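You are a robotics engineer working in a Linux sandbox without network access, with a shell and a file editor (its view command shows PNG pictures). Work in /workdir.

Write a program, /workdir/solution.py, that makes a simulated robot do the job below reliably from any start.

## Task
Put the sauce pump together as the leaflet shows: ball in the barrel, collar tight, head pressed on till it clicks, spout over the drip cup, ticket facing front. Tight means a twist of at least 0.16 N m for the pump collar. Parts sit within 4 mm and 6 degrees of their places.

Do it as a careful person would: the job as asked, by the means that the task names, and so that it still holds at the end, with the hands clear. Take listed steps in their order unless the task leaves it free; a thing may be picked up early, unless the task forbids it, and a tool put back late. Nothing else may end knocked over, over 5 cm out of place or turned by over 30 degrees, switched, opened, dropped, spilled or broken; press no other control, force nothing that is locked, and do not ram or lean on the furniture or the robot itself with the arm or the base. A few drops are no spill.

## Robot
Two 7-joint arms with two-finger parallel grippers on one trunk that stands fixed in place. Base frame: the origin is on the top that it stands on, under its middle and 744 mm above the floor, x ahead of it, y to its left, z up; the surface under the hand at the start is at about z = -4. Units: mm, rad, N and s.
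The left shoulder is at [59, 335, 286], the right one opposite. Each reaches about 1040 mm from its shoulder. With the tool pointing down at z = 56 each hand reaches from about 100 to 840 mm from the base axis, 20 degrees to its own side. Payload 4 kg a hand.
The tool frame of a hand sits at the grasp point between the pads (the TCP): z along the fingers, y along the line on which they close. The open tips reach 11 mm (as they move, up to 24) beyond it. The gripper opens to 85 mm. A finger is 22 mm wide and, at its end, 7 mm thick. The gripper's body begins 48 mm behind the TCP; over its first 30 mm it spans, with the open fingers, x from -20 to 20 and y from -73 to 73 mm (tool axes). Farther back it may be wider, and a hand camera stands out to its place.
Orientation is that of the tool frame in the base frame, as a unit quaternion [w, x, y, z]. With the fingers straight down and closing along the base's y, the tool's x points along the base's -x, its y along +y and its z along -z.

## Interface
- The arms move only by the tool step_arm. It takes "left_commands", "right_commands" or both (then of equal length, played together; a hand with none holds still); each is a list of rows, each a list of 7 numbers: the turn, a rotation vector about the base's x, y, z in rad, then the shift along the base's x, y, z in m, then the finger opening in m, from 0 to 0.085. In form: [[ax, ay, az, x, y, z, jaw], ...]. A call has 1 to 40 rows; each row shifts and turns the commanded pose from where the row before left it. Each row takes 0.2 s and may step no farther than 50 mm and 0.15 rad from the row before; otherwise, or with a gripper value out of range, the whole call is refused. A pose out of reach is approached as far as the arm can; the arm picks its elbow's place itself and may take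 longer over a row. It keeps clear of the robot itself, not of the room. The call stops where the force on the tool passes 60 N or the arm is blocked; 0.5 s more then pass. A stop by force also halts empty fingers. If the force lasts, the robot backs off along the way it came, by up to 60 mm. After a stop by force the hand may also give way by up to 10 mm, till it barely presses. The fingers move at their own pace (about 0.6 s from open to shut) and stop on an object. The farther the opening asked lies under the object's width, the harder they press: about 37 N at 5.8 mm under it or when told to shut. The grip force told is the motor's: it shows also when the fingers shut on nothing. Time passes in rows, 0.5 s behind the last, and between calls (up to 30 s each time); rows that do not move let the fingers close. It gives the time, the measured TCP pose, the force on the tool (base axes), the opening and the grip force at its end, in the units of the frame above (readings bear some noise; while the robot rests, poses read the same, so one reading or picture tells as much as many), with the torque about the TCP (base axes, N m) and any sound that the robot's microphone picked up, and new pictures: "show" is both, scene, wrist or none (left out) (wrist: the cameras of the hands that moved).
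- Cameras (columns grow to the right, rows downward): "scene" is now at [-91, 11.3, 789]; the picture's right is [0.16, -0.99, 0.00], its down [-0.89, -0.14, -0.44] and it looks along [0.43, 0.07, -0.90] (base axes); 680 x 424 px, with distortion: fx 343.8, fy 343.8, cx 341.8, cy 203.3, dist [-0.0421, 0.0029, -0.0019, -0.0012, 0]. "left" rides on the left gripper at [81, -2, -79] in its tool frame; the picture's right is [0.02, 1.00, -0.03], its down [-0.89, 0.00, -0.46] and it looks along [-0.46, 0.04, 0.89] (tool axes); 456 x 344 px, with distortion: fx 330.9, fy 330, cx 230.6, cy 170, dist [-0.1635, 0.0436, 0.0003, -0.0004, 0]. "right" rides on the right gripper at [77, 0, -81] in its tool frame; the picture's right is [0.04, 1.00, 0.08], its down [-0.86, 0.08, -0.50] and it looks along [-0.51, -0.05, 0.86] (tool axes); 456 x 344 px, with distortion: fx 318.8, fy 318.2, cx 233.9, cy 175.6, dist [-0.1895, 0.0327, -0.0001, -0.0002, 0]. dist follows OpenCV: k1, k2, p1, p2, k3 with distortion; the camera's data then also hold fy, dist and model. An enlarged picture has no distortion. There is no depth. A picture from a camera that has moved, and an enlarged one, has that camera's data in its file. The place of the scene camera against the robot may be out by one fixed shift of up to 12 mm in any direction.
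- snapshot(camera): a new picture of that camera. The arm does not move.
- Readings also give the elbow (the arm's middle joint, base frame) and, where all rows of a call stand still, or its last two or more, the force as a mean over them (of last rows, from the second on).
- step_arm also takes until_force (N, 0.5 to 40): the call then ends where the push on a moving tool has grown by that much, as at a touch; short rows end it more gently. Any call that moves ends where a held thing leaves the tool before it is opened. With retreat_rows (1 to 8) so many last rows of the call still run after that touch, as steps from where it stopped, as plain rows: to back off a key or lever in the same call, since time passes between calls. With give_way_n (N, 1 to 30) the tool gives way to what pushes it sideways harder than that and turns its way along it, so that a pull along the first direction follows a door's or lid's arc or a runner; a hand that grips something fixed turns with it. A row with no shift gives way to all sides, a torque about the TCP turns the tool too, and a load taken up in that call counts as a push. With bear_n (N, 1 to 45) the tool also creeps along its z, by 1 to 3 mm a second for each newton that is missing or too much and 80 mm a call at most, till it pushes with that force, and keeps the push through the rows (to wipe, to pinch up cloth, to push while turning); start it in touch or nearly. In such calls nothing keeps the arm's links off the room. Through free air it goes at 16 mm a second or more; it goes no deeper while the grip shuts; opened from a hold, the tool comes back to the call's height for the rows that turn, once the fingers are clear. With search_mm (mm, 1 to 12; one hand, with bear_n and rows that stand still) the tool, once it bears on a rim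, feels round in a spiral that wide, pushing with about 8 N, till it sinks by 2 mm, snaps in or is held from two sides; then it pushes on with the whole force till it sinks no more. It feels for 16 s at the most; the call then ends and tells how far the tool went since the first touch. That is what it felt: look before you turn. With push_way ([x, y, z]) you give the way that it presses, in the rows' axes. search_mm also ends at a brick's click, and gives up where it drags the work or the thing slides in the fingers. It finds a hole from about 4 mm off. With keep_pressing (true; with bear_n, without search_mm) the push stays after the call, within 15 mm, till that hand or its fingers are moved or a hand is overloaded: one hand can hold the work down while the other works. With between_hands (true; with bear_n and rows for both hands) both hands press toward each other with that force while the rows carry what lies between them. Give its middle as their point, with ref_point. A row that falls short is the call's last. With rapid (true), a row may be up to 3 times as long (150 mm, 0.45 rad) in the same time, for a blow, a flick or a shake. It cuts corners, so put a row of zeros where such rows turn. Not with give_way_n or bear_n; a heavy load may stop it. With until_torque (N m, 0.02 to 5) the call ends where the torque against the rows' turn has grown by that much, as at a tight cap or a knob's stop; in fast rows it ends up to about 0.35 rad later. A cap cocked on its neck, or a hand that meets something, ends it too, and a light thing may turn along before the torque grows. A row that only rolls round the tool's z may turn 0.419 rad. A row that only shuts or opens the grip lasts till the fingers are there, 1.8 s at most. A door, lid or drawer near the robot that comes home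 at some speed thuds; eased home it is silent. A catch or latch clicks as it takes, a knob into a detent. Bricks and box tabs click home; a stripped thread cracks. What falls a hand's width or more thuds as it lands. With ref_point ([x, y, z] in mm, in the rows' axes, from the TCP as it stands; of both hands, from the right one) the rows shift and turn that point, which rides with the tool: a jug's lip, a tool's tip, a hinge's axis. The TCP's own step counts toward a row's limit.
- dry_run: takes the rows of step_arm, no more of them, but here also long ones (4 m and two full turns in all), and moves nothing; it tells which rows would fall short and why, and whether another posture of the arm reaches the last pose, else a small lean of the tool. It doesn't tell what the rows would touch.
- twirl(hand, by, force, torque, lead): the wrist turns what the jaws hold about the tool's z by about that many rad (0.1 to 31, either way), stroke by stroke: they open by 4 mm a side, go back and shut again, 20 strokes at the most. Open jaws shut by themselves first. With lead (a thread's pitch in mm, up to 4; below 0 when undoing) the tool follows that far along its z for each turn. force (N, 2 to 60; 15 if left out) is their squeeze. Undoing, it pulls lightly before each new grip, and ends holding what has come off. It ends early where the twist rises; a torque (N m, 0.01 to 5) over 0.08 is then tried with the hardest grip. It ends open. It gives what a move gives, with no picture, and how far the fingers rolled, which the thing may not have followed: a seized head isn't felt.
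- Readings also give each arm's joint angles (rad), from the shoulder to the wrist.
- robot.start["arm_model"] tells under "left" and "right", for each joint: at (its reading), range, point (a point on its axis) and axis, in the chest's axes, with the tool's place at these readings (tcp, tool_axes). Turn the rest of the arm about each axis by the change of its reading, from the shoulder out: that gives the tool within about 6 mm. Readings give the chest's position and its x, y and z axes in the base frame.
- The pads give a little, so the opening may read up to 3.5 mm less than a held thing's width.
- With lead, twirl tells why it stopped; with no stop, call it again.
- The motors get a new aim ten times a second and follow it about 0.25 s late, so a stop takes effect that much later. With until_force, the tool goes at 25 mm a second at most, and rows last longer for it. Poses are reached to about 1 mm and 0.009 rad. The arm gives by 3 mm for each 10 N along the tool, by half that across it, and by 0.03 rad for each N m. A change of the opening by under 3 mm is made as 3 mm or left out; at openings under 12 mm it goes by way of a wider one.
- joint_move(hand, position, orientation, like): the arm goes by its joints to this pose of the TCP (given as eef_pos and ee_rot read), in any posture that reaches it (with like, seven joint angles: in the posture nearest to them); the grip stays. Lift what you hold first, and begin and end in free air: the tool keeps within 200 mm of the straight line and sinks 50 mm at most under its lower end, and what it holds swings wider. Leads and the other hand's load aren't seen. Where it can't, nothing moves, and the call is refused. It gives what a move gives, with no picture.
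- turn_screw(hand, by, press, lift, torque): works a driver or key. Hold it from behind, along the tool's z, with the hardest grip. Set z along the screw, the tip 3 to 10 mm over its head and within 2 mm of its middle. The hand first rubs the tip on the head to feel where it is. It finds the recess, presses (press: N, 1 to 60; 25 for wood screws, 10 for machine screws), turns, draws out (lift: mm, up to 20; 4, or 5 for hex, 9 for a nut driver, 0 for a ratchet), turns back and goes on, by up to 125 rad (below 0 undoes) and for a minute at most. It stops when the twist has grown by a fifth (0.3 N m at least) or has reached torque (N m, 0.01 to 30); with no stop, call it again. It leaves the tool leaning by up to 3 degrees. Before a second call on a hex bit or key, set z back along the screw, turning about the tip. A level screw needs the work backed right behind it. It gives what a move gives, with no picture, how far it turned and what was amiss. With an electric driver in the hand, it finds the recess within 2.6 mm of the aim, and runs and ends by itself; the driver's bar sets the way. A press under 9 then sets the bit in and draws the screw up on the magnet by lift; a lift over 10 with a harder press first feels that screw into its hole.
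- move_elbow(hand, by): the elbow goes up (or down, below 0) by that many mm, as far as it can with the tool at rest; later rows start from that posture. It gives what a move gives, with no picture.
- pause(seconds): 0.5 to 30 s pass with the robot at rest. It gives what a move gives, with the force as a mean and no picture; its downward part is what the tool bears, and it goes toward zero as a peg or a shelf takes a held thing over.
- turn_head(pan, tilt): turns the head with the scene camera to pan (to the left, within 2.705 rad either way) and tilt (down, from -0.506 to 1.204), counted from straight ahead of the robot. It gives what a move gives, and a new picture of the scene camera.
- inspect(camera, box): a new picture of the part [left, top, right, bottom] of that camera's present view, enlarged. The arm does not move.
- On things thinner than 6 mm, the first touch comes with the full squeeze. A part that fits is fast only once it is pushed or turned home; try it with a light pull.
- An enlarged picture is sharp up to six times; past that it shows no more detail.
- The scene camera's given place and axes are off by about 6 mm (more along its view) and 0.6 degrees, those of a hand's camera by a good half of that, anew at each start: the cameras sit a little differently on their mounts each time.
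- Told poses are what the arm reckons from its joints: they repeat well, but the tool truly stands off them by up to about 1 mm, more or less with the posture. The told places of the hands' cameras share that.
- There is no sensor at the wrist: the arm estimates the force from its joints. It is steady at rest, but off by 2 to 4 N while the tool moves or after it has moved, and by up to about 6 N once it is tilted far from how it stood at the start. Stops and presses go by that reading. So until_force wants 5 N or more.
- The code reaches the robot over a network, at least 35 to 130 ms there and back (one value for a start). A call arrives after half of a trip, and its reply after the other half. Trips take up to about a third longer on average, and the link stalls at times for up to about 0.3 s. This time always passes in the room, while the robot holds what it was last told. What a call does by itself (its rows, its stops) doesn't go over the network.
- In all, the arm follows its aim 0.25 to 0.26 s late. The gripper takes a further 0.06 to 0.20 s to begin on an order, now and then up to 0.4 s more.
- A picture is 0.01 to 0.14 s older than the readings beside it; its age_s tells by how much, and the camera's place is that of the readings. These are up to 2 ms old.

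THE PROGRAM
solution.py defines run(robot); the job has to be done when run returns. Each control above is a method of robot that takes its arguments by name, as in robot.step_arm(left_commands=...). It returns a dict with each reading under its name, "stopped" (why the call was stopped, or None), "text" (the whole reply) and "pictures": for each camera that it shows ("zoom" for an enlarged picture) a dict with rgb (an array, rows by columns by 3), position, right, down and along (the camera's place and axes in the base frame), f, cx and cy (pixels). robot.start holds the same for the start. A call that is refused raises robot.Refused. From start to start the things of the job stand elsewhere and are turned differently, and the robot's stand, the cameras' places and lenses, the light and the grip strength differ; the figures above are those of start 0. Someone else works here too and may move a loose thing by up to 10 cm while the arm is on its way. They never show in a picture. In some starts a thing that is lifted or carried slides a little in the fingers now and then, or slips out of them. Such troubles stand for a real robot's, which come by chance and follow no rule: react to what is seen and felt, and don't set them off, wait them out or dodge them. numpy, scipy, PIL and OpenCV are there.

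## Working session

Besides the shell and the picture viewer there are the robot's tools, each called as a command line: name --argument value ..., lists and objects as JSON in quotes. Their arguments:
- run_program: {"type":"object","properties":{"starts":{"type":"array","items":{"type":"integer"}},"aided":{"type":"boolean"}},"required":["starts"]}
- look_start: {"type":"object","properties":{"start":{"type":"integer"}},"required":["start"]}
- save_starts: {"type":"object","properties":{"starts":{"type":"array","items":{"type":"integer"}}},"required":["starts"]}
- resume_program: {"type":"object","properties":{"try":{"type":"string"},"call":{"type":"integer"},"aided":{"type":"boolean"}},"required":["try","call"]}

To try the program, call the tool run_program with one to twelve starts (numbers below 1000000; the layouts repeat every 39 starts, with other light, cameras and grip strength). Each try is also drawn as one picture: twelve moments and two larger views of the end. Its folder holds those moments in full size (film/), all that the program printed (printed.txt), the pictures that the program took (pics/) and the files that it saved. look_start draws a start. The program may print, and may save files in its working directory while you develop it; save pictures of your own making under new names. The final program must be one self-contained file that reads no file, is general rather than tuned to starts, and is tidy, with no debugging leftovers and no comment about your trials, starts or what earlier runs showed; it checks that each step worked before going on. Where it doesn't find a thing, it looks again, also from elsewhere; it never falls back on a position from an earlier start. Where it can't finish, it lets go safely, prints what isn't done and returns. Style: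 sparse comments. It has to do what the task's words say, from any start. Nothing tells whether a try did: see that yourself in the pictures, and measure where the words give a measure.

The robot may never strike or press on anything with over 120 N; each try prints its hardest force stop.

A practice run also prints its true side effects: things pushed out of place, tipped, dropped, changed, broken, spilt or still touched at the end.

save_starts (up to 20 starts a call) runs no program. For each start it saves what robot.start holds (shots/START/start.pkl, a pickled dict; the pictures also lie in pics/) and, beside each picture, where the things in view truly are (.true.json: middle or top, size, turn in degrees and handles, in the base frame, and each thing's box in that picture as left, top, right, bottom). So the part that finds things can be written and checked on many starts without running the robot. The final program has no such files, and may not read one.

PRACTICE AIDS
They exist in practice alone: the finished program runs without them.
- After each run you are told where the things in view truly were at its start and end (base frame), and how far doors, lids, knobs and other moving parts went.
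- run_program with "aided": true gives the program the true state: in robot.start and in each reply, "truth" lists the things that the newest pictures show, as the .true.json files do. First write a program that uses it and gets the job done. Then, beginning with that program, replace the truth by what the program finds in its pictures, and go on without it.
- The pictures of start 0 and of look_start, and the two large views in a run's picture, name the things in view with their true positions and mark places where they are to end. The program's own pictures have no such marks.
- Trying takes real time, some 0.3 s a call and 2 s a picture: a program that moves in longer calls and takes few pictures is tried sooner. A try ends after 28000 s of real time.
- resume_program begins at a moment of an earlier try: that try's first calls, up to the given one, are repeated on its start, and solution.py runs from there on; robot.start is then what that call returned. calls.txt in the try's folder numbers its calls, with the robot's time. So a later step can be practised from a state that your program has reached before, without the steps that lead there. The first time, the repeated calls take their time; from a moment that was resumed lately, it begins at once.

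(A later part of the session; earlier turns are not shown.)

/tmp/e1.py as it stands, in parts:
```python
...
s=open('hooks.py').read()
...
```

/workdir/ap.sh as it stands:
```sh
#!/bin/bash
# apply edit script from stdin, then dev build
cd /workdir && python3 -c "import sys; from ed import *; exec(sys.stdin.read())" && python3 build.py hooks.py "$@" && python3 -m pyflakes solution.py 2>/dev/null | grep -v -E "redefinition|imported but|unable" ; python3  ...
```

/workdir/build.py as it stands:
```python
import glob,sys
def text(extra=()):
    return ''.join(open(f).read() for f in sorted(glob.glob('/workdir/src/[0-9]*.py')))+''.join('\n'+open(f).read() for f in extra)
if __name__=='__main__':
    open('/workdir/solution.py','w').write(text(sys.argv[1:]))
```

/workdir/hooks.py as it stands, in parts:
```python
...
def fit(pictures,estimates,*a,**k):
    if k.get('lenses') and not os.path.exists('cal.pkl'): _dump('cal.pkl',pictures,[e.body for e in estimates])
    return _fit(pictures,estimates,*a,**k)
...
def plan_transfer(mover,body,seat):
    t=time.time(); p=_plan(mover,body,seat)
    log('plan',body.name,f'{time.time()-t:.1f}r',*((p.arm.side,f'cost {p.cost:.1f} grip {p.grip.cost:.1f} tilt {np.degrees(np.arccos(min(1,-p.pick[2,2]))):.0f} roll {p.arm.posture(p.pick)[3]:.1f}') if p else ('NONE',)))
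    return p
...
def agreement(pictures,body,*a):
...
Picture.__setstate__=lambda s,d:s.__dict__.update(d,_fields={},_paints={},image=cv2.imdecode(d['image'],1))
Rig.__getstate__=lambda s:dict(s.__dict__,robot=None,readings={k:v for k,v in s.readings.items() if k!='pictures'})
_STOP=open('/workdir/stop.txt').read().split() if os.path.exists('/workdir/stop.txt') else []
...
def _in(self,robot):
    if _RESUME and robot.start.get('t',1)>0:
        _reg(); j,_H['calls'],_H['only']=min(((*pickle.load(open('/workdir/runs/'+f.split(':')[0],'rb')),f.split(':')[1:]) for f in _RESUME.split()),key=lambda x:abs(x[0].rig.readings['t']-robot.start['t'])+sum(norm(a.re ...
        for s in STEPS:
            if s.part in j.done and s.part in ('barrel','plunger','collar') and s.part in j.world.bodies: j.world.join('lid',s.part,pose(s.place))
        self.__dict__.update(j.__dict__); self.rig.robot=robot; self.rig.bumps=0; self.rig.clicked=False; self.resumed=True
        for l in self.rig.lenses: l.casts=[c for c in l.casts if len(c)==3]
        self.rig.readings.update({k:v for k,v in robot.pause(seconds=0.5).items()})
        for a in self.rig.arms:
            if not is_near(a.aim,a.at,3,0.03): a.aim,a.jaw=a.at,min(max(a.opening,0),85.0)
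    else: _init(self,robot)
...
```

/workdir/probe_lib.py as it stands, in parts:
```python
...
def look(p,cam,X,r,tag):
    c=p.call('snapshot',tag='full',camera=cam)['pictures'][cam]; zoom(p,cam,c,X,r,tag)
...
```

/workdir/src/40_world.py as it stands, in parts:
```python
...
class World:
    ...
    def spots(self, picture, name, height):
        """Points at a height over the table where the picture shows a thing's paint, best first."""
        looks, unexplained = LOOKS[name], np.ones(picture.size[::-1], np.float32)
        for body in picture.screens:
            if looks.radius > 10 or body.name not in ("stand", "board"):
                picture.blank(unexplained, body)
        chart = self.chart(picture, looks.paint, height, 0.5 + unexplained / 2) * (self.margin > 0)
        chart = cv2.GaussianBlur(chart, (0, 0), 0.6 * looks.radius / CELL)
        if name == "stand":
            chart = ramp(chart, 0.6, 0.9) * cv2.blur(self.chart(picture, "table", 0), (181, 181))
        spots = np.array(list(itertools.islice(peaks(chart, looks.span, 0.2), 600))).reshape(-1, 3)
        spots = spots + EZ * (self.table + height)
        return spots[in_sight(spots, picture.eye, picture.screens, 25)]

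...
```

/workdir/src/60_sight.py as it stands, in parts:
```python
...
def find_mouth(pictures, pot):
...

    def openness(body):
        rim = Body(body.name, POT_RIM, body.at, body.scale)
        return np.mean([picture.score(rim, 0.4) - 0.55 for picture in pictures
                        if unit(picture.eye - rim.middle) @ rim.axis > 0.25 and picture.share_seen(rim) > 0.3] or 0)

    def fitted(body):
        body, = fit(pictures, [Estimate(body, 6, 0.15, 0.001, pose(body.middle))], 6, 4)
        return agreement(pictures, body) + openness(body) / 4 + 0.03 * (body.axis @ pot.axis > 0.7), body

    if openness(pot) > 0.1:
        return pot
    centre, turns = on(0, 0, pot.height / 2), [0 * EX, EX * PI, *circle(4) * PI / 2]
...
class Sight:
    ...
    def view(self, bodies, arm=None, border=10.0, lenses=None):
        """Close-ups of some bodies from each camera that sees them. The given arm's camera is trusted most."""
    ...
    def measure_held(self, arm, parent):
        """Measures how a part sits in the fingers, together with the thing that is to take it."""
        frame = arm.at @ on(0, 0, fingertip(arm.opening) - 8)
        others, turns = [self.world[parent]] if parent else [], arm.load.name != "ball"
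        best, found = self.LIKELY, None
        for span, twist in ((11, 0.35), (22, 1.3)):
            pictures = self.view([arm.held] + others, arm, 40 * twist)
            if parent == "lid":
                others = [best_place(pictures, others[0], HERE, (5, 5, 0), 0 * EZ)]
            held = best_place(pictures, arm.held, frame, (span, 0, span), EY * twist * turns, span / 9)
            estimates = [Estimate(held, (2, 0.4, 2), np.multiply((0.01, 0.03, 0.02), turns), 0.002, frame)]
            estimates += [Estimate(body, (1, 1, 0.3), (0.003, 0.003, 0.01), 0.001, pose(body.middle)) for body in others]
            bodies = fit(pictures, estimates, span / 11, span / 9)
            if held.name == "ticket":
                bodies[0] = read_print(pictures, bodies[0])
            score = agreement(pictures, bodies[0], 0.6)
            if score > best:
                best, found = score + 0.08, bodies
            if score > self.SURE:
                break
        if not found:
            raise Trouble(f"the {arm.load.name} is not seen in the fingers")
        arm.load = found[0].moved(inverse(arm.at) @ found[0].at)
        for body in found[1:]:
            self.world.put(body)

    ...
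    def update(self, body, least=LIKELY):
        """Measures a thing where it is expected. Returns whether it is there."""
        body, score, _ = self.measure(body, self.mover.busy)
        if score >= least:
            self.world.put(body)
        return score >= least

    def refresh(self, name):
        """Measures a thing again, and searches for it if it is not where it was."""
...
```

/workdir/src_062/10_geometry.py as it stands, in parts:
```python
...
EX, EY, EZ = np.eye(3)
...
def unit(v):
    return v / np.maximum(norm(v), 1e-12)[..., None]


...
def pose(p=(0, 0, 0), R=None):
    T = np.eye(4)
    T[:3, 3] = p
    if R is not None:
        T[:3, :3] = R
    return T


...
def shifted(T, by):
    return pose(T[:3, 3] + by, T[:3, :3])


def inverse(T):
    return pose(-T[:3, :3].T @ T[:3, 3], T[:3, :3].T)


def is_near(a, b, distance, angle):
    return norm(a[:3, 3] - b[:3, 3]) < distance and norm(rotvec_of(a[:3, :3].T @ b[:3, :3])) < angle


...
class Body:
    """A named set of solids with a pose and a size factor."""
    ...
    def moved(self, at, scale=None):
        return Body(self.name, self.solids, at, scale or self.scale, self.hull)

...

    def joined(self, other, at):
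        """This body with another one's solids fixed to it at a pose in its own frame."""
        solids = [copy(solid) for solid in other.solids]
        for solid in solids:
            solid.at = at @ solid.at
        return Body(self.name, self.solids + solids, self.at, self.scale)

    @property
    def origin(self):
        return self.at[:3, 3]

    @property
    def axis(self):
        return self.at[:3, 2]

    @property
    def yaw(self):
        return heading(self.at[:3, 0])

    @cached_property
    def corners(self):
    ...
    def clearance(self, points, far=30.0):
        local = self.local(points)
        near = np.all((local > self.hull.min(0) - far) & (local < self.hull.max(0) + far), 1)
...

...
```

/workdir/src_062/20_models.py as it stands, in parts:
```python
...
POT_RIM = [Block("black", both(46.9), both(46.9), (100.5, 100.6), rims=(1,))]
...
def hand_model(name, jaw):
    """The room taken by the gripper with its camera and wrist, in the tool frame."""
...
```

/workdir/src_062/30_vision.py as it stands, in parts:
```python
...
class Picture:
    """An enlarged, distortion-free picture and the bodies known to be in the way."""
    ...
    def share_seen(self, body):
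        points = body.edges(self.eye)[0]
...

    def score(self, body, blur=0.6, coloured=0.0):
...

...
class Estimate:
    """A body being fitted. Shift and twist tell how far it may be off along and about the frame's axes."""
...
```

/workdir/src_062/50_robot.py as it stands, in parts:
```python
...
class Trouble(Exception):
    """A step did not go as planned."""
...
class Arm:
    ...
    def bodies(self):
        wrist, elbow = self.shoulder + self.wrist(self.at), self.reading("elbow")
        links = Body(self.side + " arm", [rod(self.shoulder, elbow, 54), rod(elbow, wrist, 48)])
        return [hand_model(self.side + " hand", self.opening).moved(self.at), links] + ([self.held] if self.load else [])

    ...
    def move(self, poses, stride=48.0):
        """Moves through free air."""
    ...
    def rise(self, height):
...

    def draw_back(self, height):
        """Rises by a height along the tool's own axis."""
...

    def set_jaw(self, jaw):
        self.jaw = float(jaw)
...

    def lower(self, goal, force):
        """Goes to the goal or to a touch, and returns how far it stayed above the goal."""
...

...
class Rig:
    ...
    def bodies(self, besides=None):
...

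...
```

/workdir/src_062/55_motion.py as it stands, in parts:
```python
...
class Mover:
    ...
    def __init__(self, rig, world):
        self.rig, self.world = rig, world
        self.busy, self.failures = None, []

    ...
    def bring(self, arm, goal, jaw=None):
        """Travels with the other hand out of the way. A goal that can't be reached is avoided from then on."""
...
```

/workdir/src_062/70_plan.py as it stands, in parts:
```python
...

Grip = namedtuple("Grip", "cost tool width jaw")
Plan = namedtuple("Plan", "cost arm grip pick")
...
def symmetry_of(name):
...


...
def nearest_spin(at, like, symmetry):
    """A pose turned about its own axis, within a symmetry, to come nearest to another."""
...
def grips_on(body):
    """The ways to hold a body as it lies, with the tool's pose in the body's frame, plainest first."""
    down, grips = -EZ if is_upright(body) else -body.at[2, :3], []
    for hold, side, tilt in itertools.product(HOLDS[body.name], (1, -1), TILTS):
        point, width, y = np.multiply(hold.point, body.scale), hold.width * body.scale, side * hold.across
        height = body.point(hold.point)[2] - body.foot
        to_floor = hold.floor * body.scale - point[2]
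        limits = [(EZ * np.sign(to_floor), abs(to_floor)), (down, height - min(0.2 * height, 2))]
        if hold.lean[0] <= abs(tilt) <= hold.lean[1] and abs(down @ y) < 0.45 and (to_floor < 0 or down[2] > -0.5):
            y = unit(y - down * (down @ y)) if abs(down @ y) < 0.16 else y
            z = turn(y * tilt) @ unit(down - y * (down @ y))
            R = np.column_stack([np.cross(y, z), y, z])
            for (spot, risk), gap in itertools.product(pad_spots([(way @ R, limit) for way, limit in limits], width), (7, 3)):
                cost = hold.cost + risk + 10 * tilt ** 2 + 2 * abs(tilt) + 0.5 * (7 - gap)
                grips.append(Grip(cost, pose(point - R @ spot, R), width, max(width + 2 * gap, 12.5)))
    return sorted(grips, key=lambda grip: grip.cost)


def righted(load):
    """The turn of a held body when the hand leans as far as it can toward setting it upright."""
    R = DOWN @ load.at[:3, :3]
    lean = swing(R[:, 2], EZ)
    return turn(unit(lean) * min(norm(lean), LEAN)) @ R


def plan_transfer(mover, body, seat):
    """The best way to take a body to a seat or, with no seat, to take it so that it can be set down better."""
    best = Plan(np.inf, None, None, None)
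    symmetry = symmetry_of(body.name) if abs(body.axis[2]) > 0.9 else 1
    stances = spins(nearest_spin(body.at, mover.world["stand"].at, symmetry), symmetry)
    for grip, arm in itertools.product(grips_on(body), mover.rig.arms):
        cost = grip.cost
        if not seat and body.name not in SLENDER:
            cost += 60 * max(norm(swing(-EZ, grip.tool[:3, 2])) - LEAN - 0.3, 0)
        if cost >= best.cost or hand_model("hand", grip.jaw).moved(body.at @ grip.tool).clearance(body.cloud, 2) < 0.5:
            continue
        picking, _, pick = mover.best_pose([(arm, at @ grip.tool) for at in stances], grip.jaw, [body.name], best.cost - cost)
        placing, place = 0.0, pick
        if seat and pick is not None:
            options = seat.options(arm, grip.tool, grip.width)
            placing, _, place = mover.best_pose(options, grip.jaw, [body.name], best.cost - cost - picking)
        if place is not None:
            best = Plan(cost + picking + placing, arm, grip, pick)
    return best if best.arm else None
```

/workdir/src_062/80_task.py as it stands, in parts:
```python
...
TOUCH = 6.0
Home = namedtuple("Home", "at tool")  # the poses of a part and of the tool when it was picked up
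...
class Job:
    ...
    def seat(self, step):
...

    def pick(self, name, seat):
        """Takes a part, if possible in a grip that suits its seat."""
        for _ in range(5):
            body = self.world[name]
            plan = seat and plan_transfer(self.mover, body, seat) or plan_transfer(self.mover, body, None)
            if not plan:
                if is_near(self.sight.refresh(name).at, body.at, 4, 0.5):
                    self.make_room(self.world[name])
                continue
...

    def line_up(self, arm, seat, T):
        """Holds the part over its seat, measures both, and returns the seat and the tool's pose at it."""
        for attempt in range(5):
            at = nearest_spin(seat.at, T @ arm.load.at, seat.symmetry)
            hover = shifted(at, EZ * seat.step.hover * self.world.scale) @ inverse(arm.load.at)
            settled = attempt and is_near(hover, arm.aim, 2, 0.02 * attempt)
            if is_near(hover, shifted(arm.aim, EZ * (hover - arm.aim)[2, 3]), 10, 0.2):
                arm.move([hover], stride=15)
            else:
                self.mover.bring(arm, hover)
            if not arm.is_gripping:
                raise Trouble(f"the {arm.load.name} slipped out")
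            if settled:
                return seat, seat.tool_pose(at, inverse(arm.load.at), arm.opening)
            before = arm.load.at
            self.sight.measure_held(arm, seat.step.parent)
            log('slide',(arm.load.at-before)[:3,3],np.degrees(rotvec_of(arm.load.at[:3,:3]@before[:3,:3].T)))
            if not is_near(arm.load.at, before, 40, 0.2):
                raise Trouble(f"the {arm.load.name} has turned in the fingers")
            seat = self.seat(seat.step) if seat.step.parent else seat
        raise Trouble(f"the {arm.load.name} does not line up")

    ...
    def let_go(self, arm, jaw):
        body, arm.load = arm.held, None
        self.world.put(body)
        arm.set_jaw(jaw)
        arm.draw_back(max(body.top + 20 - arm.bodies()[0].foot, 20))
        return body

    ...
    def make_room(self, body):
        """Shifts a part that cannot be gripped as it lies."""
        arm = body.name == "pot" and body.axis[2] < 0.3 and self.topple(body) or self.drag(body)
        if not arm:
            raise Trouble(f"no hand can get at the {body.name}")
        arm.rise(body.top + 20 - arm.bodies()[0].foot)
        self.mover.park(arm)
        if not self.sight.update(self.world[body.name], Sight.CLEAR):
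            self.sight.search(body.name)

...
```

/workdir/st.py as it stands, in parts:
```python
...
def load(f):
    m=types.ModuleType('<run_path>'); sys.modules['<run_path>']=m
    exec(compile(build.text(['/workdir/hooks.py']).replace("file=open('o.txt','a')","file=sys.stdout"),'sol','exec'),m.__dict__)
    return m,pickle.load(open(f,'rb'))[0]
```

```bash
cd /workdir && ./ap.sh <<'EOF'
sub('60','''    def openness(body):
        rim = Body(body.name, POT_RIM, body.at, body.scale)
        return np.mean([picture.score(rim, 0.4) - 0.55 for picture in pictures
                        if unit(picture.eye - rim.middle) @ rim.axis > 0.25 and picture.share_seen(rim) > 0.3] or 0)

    def fitted(body):
        body, = fit(pictures, [Estimate(body, 6, 0.15, 0.001, pose(body.middle))], 6, 4)
        return agreement(pictures, body) + openness(body) / 4 + 0.03 * (body.axis @ pot.axis > 0.7), body

    if openness(pot) > 0.1:
''','''    def openness(views, body):
        rim = Body(body.name, POT_RIM, body.at, body.scale)
        return np.mean([view.score(rim, 0.4) - 0.55 for view in views
                        if unit(view.eye - rim.middle) @ rim.axis > 0.25 and view.share_seen(rim) > 0.3] or 0)

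    def fitted(body):
        views = [copy(picture) for picture in pictures]
        body, = fit(views, [Estimate(body, 6, 0.15, 0.001, pose(body.middle))], 6, 4)
        return agreement(views, body) + openness(views, body) / 4 + 0.03 * (body.axis @ pot.axis > 0.7), body

    if openness(pictures, pot) > 0.1:
''')
sub('40','''            if looks.radius > 10 or body.name not in ("stand", "board"):
''','''            if body.name != "board" and (body.name != "stand" or looks.radius > 10):
''')
sub('60','''        best, found = self.LIKELY, None
''','''        best, found = self.LIKELY if turns else 0.1, None
''')
sub('60','''            score = agreement(pictures, bodies[0], 0.6)
''','''            score = agreement(pictures, bodies[0], 0.6) * (arm.hand.clearance(bodies[0].cloud) < 2.5)
''')
sub('50','''    @property
    def held(self):''','''    @property
    def hand(self):
        return hand_model(self.side + " hand", self.opening).moved(self.at)

    @property
    def held(self):''')
sub('50','''[hand_model(self.side + " hand", self.opening).moved(self.at), links]''','''[self.hand, links]''')
sub('80','''arm.draw_back(max(body.top + 20 - arm.bodies()[0].foot, 20))''','''arm.draw_back(max(body.top + 20 - arm.hand.foot, 20))''')
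sub('80','''arm.rise(body.top + 20 - arm.bodies()[0].foot)''','''arm.rise(body.top + 20 - arm.hand.foot)''')
sub('70','''"cost tool width jaw"''','''"cost tool width jaw hold"''')
sub('70','''width, max(width + 2 * gap, 12.5)))''','''width, max(width + 2 * gap, 12.5), hold))''')
sub('70','''        cost = grip.cost
''','''        cost = grip.cost + 6 * sum(hold is grip.hold for hold in mover.bad_holds)
''')
sub('55','''self.busy, self.failures = None, []''','''self.busy, self.failures, self.bad_holds = None, [], []''')
cut('80','    def pick(self','    def line_up','''    def approach(self, name, seat):
        """Brings a hand near a part, if possible in a grip that suits its seat. Returns the plan, by the latest look."""
        for _ in range(5):
            body = self.world[name]
            plan = seat and plan_transfer(self.mover, body, seat) or plan_transfer(self.mover, body, None)
            if plan:
                self.mover.bring(plan.arm, before_grip(body, plan), plan.grip.jaw)
            seen = self.sight.refresh(name)
            change = nearest_spin(seen.at, body.at, symmetry_of(name)) @ inverse(body.at)
            if plan and is_near(change @ plan.pick, plan.pick, 5, 0.1):
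                return plan._replace(pick=change @ plan.pick)
            if not plan and is_near(change @ body.at, body.at, 4, 0.5):
                self.make_room(seen)
        raise Trouble(f"there was no way to grip the {name}")

    def pick(self, name, seat):
        _, arm, grip, target = plan = self.approach(name, seat)
        body = self.world[name]
        start, tips = before_grip(body, plan), hand_model("hand", grip.jaw).moved(target).foot
        lift = EZ * (start - target)[2, 3]
        arm.move([start])
        if hand_model("hand", grip.width).moved(target).foot < body.foot + 1:
            error = EZ * np.clip(arm.lower(shifted(target, EZ * (body.foot - tips - 6)), TOUCH) - 6, -3, 3)
            target, body = shifted(target, error), body.moved(shifted(body.at, error))
        blocked = arm.lower(target, TOUCH + 2) > 2
        if not blocked:
            arm.set_jaw(max(grip.width - 6, 0))
        if not arm.is_gripping or abs(arm.opening - grip.width) > 4:
            self.mover.failures.append((arm, target))
            if blocked or arm.is_gripping:
                self.mover.bad_holds.append(grip.hold)
            arm.set_jaw(grip.jaw)
            arm.move([start], stride=15)
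            raise Trouble(f"the fingers did not get hold of the {name}")
        arm.load = body.moved(inverse(target) @ body.at)
        self.homes[name] = Home(self.world.bodies.pop(name).at, target)
        arm.move([shifted(target, lift)], stride=12)
        return arm

''')
sub('70','''def righted(load):''','''def before_grip(body, plan):
    """The tool's pose just clear of a body: straight above, or on its own axis where a finger has to get into the pot."""
    height = body.top + 20 - hand_model("hand", plan.grip.jaw).moved(plan.pick).foot
    return shifted(plan.pick, height * (plan.pick[:3, 2] / plan.pick[2, 2] if body.name == "pot" else EZ))


def righted(load):''')
EOF
python3 lint.py | grep -v "log$"; python3 - <<'EOF'
import re
t=open('/workdir/hooks.py').read()
t=t.replace("self.resumed=True\n","self.resumed=True; self.mover.bad_holds=[]\n")
t=t.replace("Rig.__getstate__=","def _cp(s):\n    c=Picture.__new__(Picture); c.__dict__.update(s.__dict__); return c\nPicture.__copy__=_cp\nRig.__getstate__=")
open('/workdir/hooks.py','w').write(t)
EOF
python3 build.py hooks.py; ls runs/063_start129/state_8* runs/063_start128/state_1* runs/063_start134/state_2* runs/063_start125/state_2*
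```

```text
ARITY 1979 set()
ARITY 2371 ', '.join((part for part in PARTS if part not in job.done))
UNDEF top self
unused []
stored only set()
self attrs unknown {'CLEAR', 'LIKELY', 'ROOM', 'WAYS', 'ALOFT', 'parent', 'catch', 'part', 'SURE', 'place'}
lines 2373 longest 127
runs/063_start125/state_203.pkl
runs/063_start128/state_103.pkl
runs/063_start128/state_125.pkl
runs/063_start128/state_172.pkl
runs/063_start128/state_192.pkl
runs/063_start129/state_853.pkl
runs/063_start129/state_857.pkl
runs/063_start129/state_861.pkl
runs/063_start129/state_865.pkl
runs/063_start129/state_880.pkl
runs/063_start134/state_217.pkl
runs/063_start134/state_220.pkl
runs/063_start134/state_241.pkl
runs/063_start134/state_291.pkl
```

```bash
cd /workdir && ls && ls src && wc -l src/* && cat drop.json; cat drop.off; cat resume.off; cat hooks.py
```

```text
__pycache__
a.txt
ap.sh
b.txt
ba.py
ba0.pkl
ba2.py
build.py
col.pkl
dev.py
drop.json
drop.off
ds.py
ed.py
ev.sh
f.sh
fl.py
hooks.py
jd.py
lint.py
mont.py
mv.py
neg.py
o.sh
ov.py
p_find.py
p_survey.py
pc.py
pics
probe2.py
probe_lib.py
pv.py
r.sh
resume.off
rm.py
runs
sh.py
shots
sm.sh
solution.py
src
src_039
src_062
st.py
start0
t1.py
t10.py
t11.py
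t12.py
t13.py
t14.py
t15.py
t16.py
t16b.py
t17.py
t18.py
t19.py
t2.py
t20.py
t21.py
t22.py
t23.py
t24.py
t25.py
t26.py
t27.py
t28.py
t29.py
t3.py
t30.py
t31.py
t32.py
t33.py
t34.py
t35.py
t36.py
t37.py
t38.py
t39.py
t4.py
t40.py
t41.py
t5.py
t6.py
t7.py
t8.py
t9.py
truth.py
tx.sh
v
10_geometry.py
20_models.py
30_vision.py
40_world.py
50_robot.py
55_motion.py
60_sight.py
70_plan.py
80_task.py
   386 src/10_geometry.py
   137 src/20_models.py
   374 src/30_vision.py
   203 src/40_world.py
   245 src/50_robot.py
   169 src/55_motion.py
   297 src/60_sight.py
   113 src/70_plan.py
   449 src/80_task.py
  2373 total
{"pot":0.4,"lid":0.4,"barrel":0.5,"ball":0.5,"spring":0.6,"plunger":0.5,"collar":0.7,"head":0.8,"cup":0.8,"ticket":0.8}
{"none":1}
040_start79/state_134.pkl:pot 040_start83/state_905.pkl:ticket 040_start94/state_743.pkl:ticket 040_start94/state_268.pkl:spring 040_start97/state_207.pkl:barrel 040_start92/state_447.pkl:collar 040_start80/state_207.pkl:pot 040_start97/state_459.pkl:ticket 040_start87/state_1036.pkl:ticket
import pickle,time,os,traceback
np.set_printoptions(precision=1,suppress=True,linewidth=170)
NM={'square sauce pot':'pot','sauce pot lid':'lid','pump barrel':'barrel','valve ball':'ball','pump spring':'spring','pump plunger':'plunger','drip cup':'cup','oyster sauce ticket':'ticket','pump collar':'collar','pump head':'head','ticket rest':'rest','draining board':'board','leaflet':'leaflet'}
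_H=dict(t0=time.time(),t=0,calls=0,n=0,truth={})
def log(*a): print(f"[{_H['calls']} {_H['t']:.0f}s {time.time()-_H['t0']:.0f}r]",*a,file=open('o.txt','a'))
_call=Rig.call
def _c(self,name,**k):
    try: r=_call(self,name,**k)
    except Trouble as t: log('REFUSED',t); raise
    if name=='joint_move': log('JOINT',k['hand'],r[k['hand']+'_joint angles'])
    _H['calls']+=1; _H['t']=r.get('t',_H['t']); _H['rig']=self
    t=r.get('truth',[]); t=t['things'] if isinstance(t,dict) else t
    for x in t:
        if x['name'] in NM: _H['truth'][NM[x['name']]]=x
    o={a:b for a,b in k.items() if 'commands' not in a}
    if name=='dry_run' and 'every row is in reach' not in r['text']: log('DRY',r['text'][:400].replace('\n',' '))
    if name in('step_arm','twirl') and (r.get('stopped') or r.get('heard') or o):
        s='left' if 'left_commands' in k or k.get('hand')=='left' else 'right'
        log(' ',name,s,o,'pos',r[s+'_eef_pos'],'F',r[s+'_force'],'open',r[s+'_opening'],'stop:',(r.get('stopped') or '')[:70],'heard:',r.get('heard'))
    print(_H['calls'],name,o,r['text'] if name!='inspect' else '',file=open('texts.txt','a'))
    return r
Rig.call=_c
def _overlay(pic,bodies,text=''):
    im=cv2.cvtColor(np.clip(pic.image,0,255).astype(np.uint8),cv2.COLOR_RGB2BGR)
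    for b in bodies:
        if pic.shows(b):
            for p in pic.outline(b)[1]: cv2.circle(im,tuple(np.round(p*16).astype(int).tolist()),10,(0,255,0),-1,cv2.LINE_AA,4)
    k=344/im.shape[0]; im=cv2.resize(im,(int(im.shape[1]*k),344),interpolation=cv2.INTER_AREA); w=im.shape[1]; im=im[:,max(w//2-228,0):w//2+228].copy()
    cv2.putText(im,text,(2,14),0,0.5,(0,0,0),3);cv2.putText(im,text,(2,14),0,0.5,(0,255,255),1)
    return im
def _dump(f,pictures,bodies):
    B=lambda b:(b.name,b.at,b.scale)
    pickle.dump(([dict({k:v for k,v in p.__dict__.items() if k not in('_fields','_paints','rules','robot')},image=cv2.imencode('.png',p.image.astype(np.uint8))[1],lens=(p.lens.name,p.lens.fix),screens=[B(b) for b in p.screens]) for p in pictures],[B(b) for b in bodies],{k:v for k,v in _H['rig'].readings.items() if k not in('pictures','arm_model')}),open(f,'wb'))
_fit=fit
def fit(pictures,estimates,*a,**k):
    if k.get('lenses') and not os.path.exists('cal.pkl'): _dump('cal.pkl',pictures,[e.body for e in estimates])
    return _fit(pictures,estimates,*a,**k)
_plan=plan_transfer
def plan_transfer(mover,body,seat):
    t=time.time(); p=_plan(mover,body,seat)
    log('plan',body.name,f'{time.time()-t:.1f}r',*((p.arm.side,f'cost {p.cost:.1f} grip {p.grip.cost:.1f} tilt {np.degrees(np.arccos(min(1,-p.pick[2,2]))):.0f} roll {p.arm.posture(p.pick)[3]:.1f}') if p else ('NONE',)))
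    return p
_agree=agreement
def agreement(pictures,body,*a):
    s=_agree(pictures,body,*a)
    if sys._getframe(1).f_code.co_name=='fitted': return s
    _=0; _H['n']+=1; t=_H['truth'].get(body.name); os.makedirs('m',exist_ok=True)
    d=[f'{p.lens.name[0]}{p.score(body,0.5,True):.2f}/{p.score(body,0.5):.2f}@{p.share_seen(body):.1f}' for p in pictures]
    c=(body.cloud.min(0)+body.cloud.max(0))/2
    log(f"m{_H['n']} {body.name} {s:.2f}",*d,'at',c,f'tilt {np.degrees(np.arccos(min(body.axis[2],1))):.1f}',*(('err',c-t['centre']) if t else ()))
    if pictures:
        cv2.imwrite(f"m/{_H['n']}.jpg",np.hstack([_overlay(p,[b for b in p.screens if p.subjects and b.name in p.subjects],f"{_H['n']} {body.name} {x}") for p,x in zip(pictures,d)]))
        _dump(f"m/{_H['n']}.pkl",pictures,[body])
    return s
import sys,types,glob
def _reg():
    m=types.ModuleType(Job.__module__); m.__dict__.update(Job.prepare.__globals__); sys.modules[Job.__module__]=m
Picture.__getstate__=lambda s:dict({k:v for k,v in s.__dict__.items() if k!='rules'},_fields={},_paints={},image=cv2.imencode('.png',s.image.astype(np.uint8))[1])
Picture.__setstate__=lambda s,d:s.__dict__.update(d,_fields={},_paints={},image=cv2.imdecode(d['image'],1))
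def _cp(s):
    c=Picture.__new__(Picture); c.__dict__.update(s.__dict__); return c
Picture.__copy__=_cp
Rig.__getstate__=lambda s:dict(s.__dict__,robot=None,readings={k:v for k,v in s.readings.items() if k!='pictures'})
_STOP=open('/workdir/stop.txt').read().split() if os.path.exists('/workdir/stop.txt') else []
_install=Job.install
def _i(self,step):
    _reg(); log('STEP',step.part)
    if step.part in _STOP: raise Trouble('STOP')
    if not os.path.exists(f'state_{step.part}.pkl'): pickle.dump((self,_H['calls']),open(f'state_{step.part}.pkl','wb'))
    return _install(self,step)
Job.install=_i
_init=Job.__init__; _prepare=Job.prepare
_RESUME=open('/workdir/resume.txt').read().strip() if os.path.exists('/workdir/resume.txt') else ''
def _in(self,robot):
    if _RESUME and robot.start.get('t',1)>0:
        _reg(); j,_H['calls'],_H['only']=min(((*pickle.load(open('/workdir/runs/'+f.split(':')[0],'rb')),f.split(':')[1:]) for f in _RESUME.split()),key=lambda x:abs(x[0].rig.readings['t']-robot.start['t'])+sum(norm(a.reading('eef_pos')-robot.start.get(a.side+'_eef_pos',0)) for a in x[0].rig.arms if a.side+'_eef_pos' in robot.start))
        for s in STEPS:
            if s.part in j.done and s.part in ('barrel','plunger','collar') and s.part in j.world.bodies: j.world.join('lid',s.part,pose(s.place))
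        self.__dict__.update(j.__dict__); self.rig.robot=robot; self.rig.bumps=0; self.rig.clicked=False; self.resumed=True; self.mover.bad_holds=[]
        for l in self.rig.lenses: l.casts=[c for c in l.casts if len(c)==3]
        self.rig.readings.update({k:v for k,v in robot.pause(seconds=0.5).items()})
        for a in self.rig.arms:
            if not is_near(a.aim,a.at,3,0.03): a.aim,a.jaw=a.at,min(max(a.opening,0),85.0)
    else: _init(self,robot)
Job.__init__=_in
Job.prepare=lambda s:None if hasattr(s,'resumed') else _prepare(s)

import builtins
def print(*a,**k):
    if 'file' not in k: log('PRINT',*a)
    builtins.print(*a,**k)

import resource,random,json
_fin=Job.finish
def _f(self):
    _fin(self); log('END maxrss',resource.getrusage(resource.RUSAGE_SELF).ru_maxrss//1024,'cpu',round(time.process_time()))
Job.finish=_f
_DROP=json.load(open('/workdir/drop.json')) if os.path.exists('/workdir/drop.json') else {}
random=random.Random(os.urandom(8))
_settle=settle
def settle(pictures,guess):
    _H['s']=_H.get('s',0)+1; os.makedirs('m',exist_ok=True); _dump(f"m/s{_H['s']}.pkl",pictures,[guess]); t=time.process_time()
    b=_settle(pictures,guess); log(f"settle s{_H['s']} {time.process_time()-t:.0f}cpu",len(pictures)); return b
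_move=Arm.move
def _m(self,poses,stride=48.0):
    if self.load and len(poses)>3 and self.load.name in _DROP and random.random()<_DROP.pop(self.load.name):
        rows=self.rows(poses,stride)[:38]; k=random.randrange(1,len(rows)); rows=rows[:k]+[r[:6]+[min(self.opening+14,85)/1000] for r in rows[k:k+1]+[[0.0]*7]]
        self.rig.call('step_arm',**{self.side+'_commands':rows}); self.aim=self.at; log('DROP',self.load.name,self.at[:3,3])
        raise Trouble('dropped on purpose')
    return _move(self,poses,stride)
Arm.move=_m
if _DROP:
    def _assemble(self):
        broken=False
        for step in [s for s in STEPS if s.part in _H.get('only',[])] or STEPS[len(self.done):]:
            if step.part in self.done: self.done.remove(step.part)
            if broken and step.parent!='stand': continue
            try: self.install(step)
            except Trouble as t:
                log('FAIL',step.part,t); broken=True; self.check_grip(True); continue
            self.done.append(step.part)
            if step.part in ("barrel","plunger","collar"): self.world.join(step.parent,step.part,pose(step.place))
    Job.assemble=_assemble
    def print(*a,**k):
        builtins.print(*a,**k) if 'file' in k else log('PRINT',*a)
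    _adv=Job.advance
    def _a(self,step):
        _reg(); pickle.dump((self,_H['calls']),open(f"state_{_H['calls']}.pkl",'wb')); return _adv(self,step)
    Job.advance=_a

import warnings
warnings.showwarning=lambda msg,*a,**k:log('WARN',msg,[f'{f.name}:{f.lineno}' for f in traceback.extract_stack()[-7:-1]])
```

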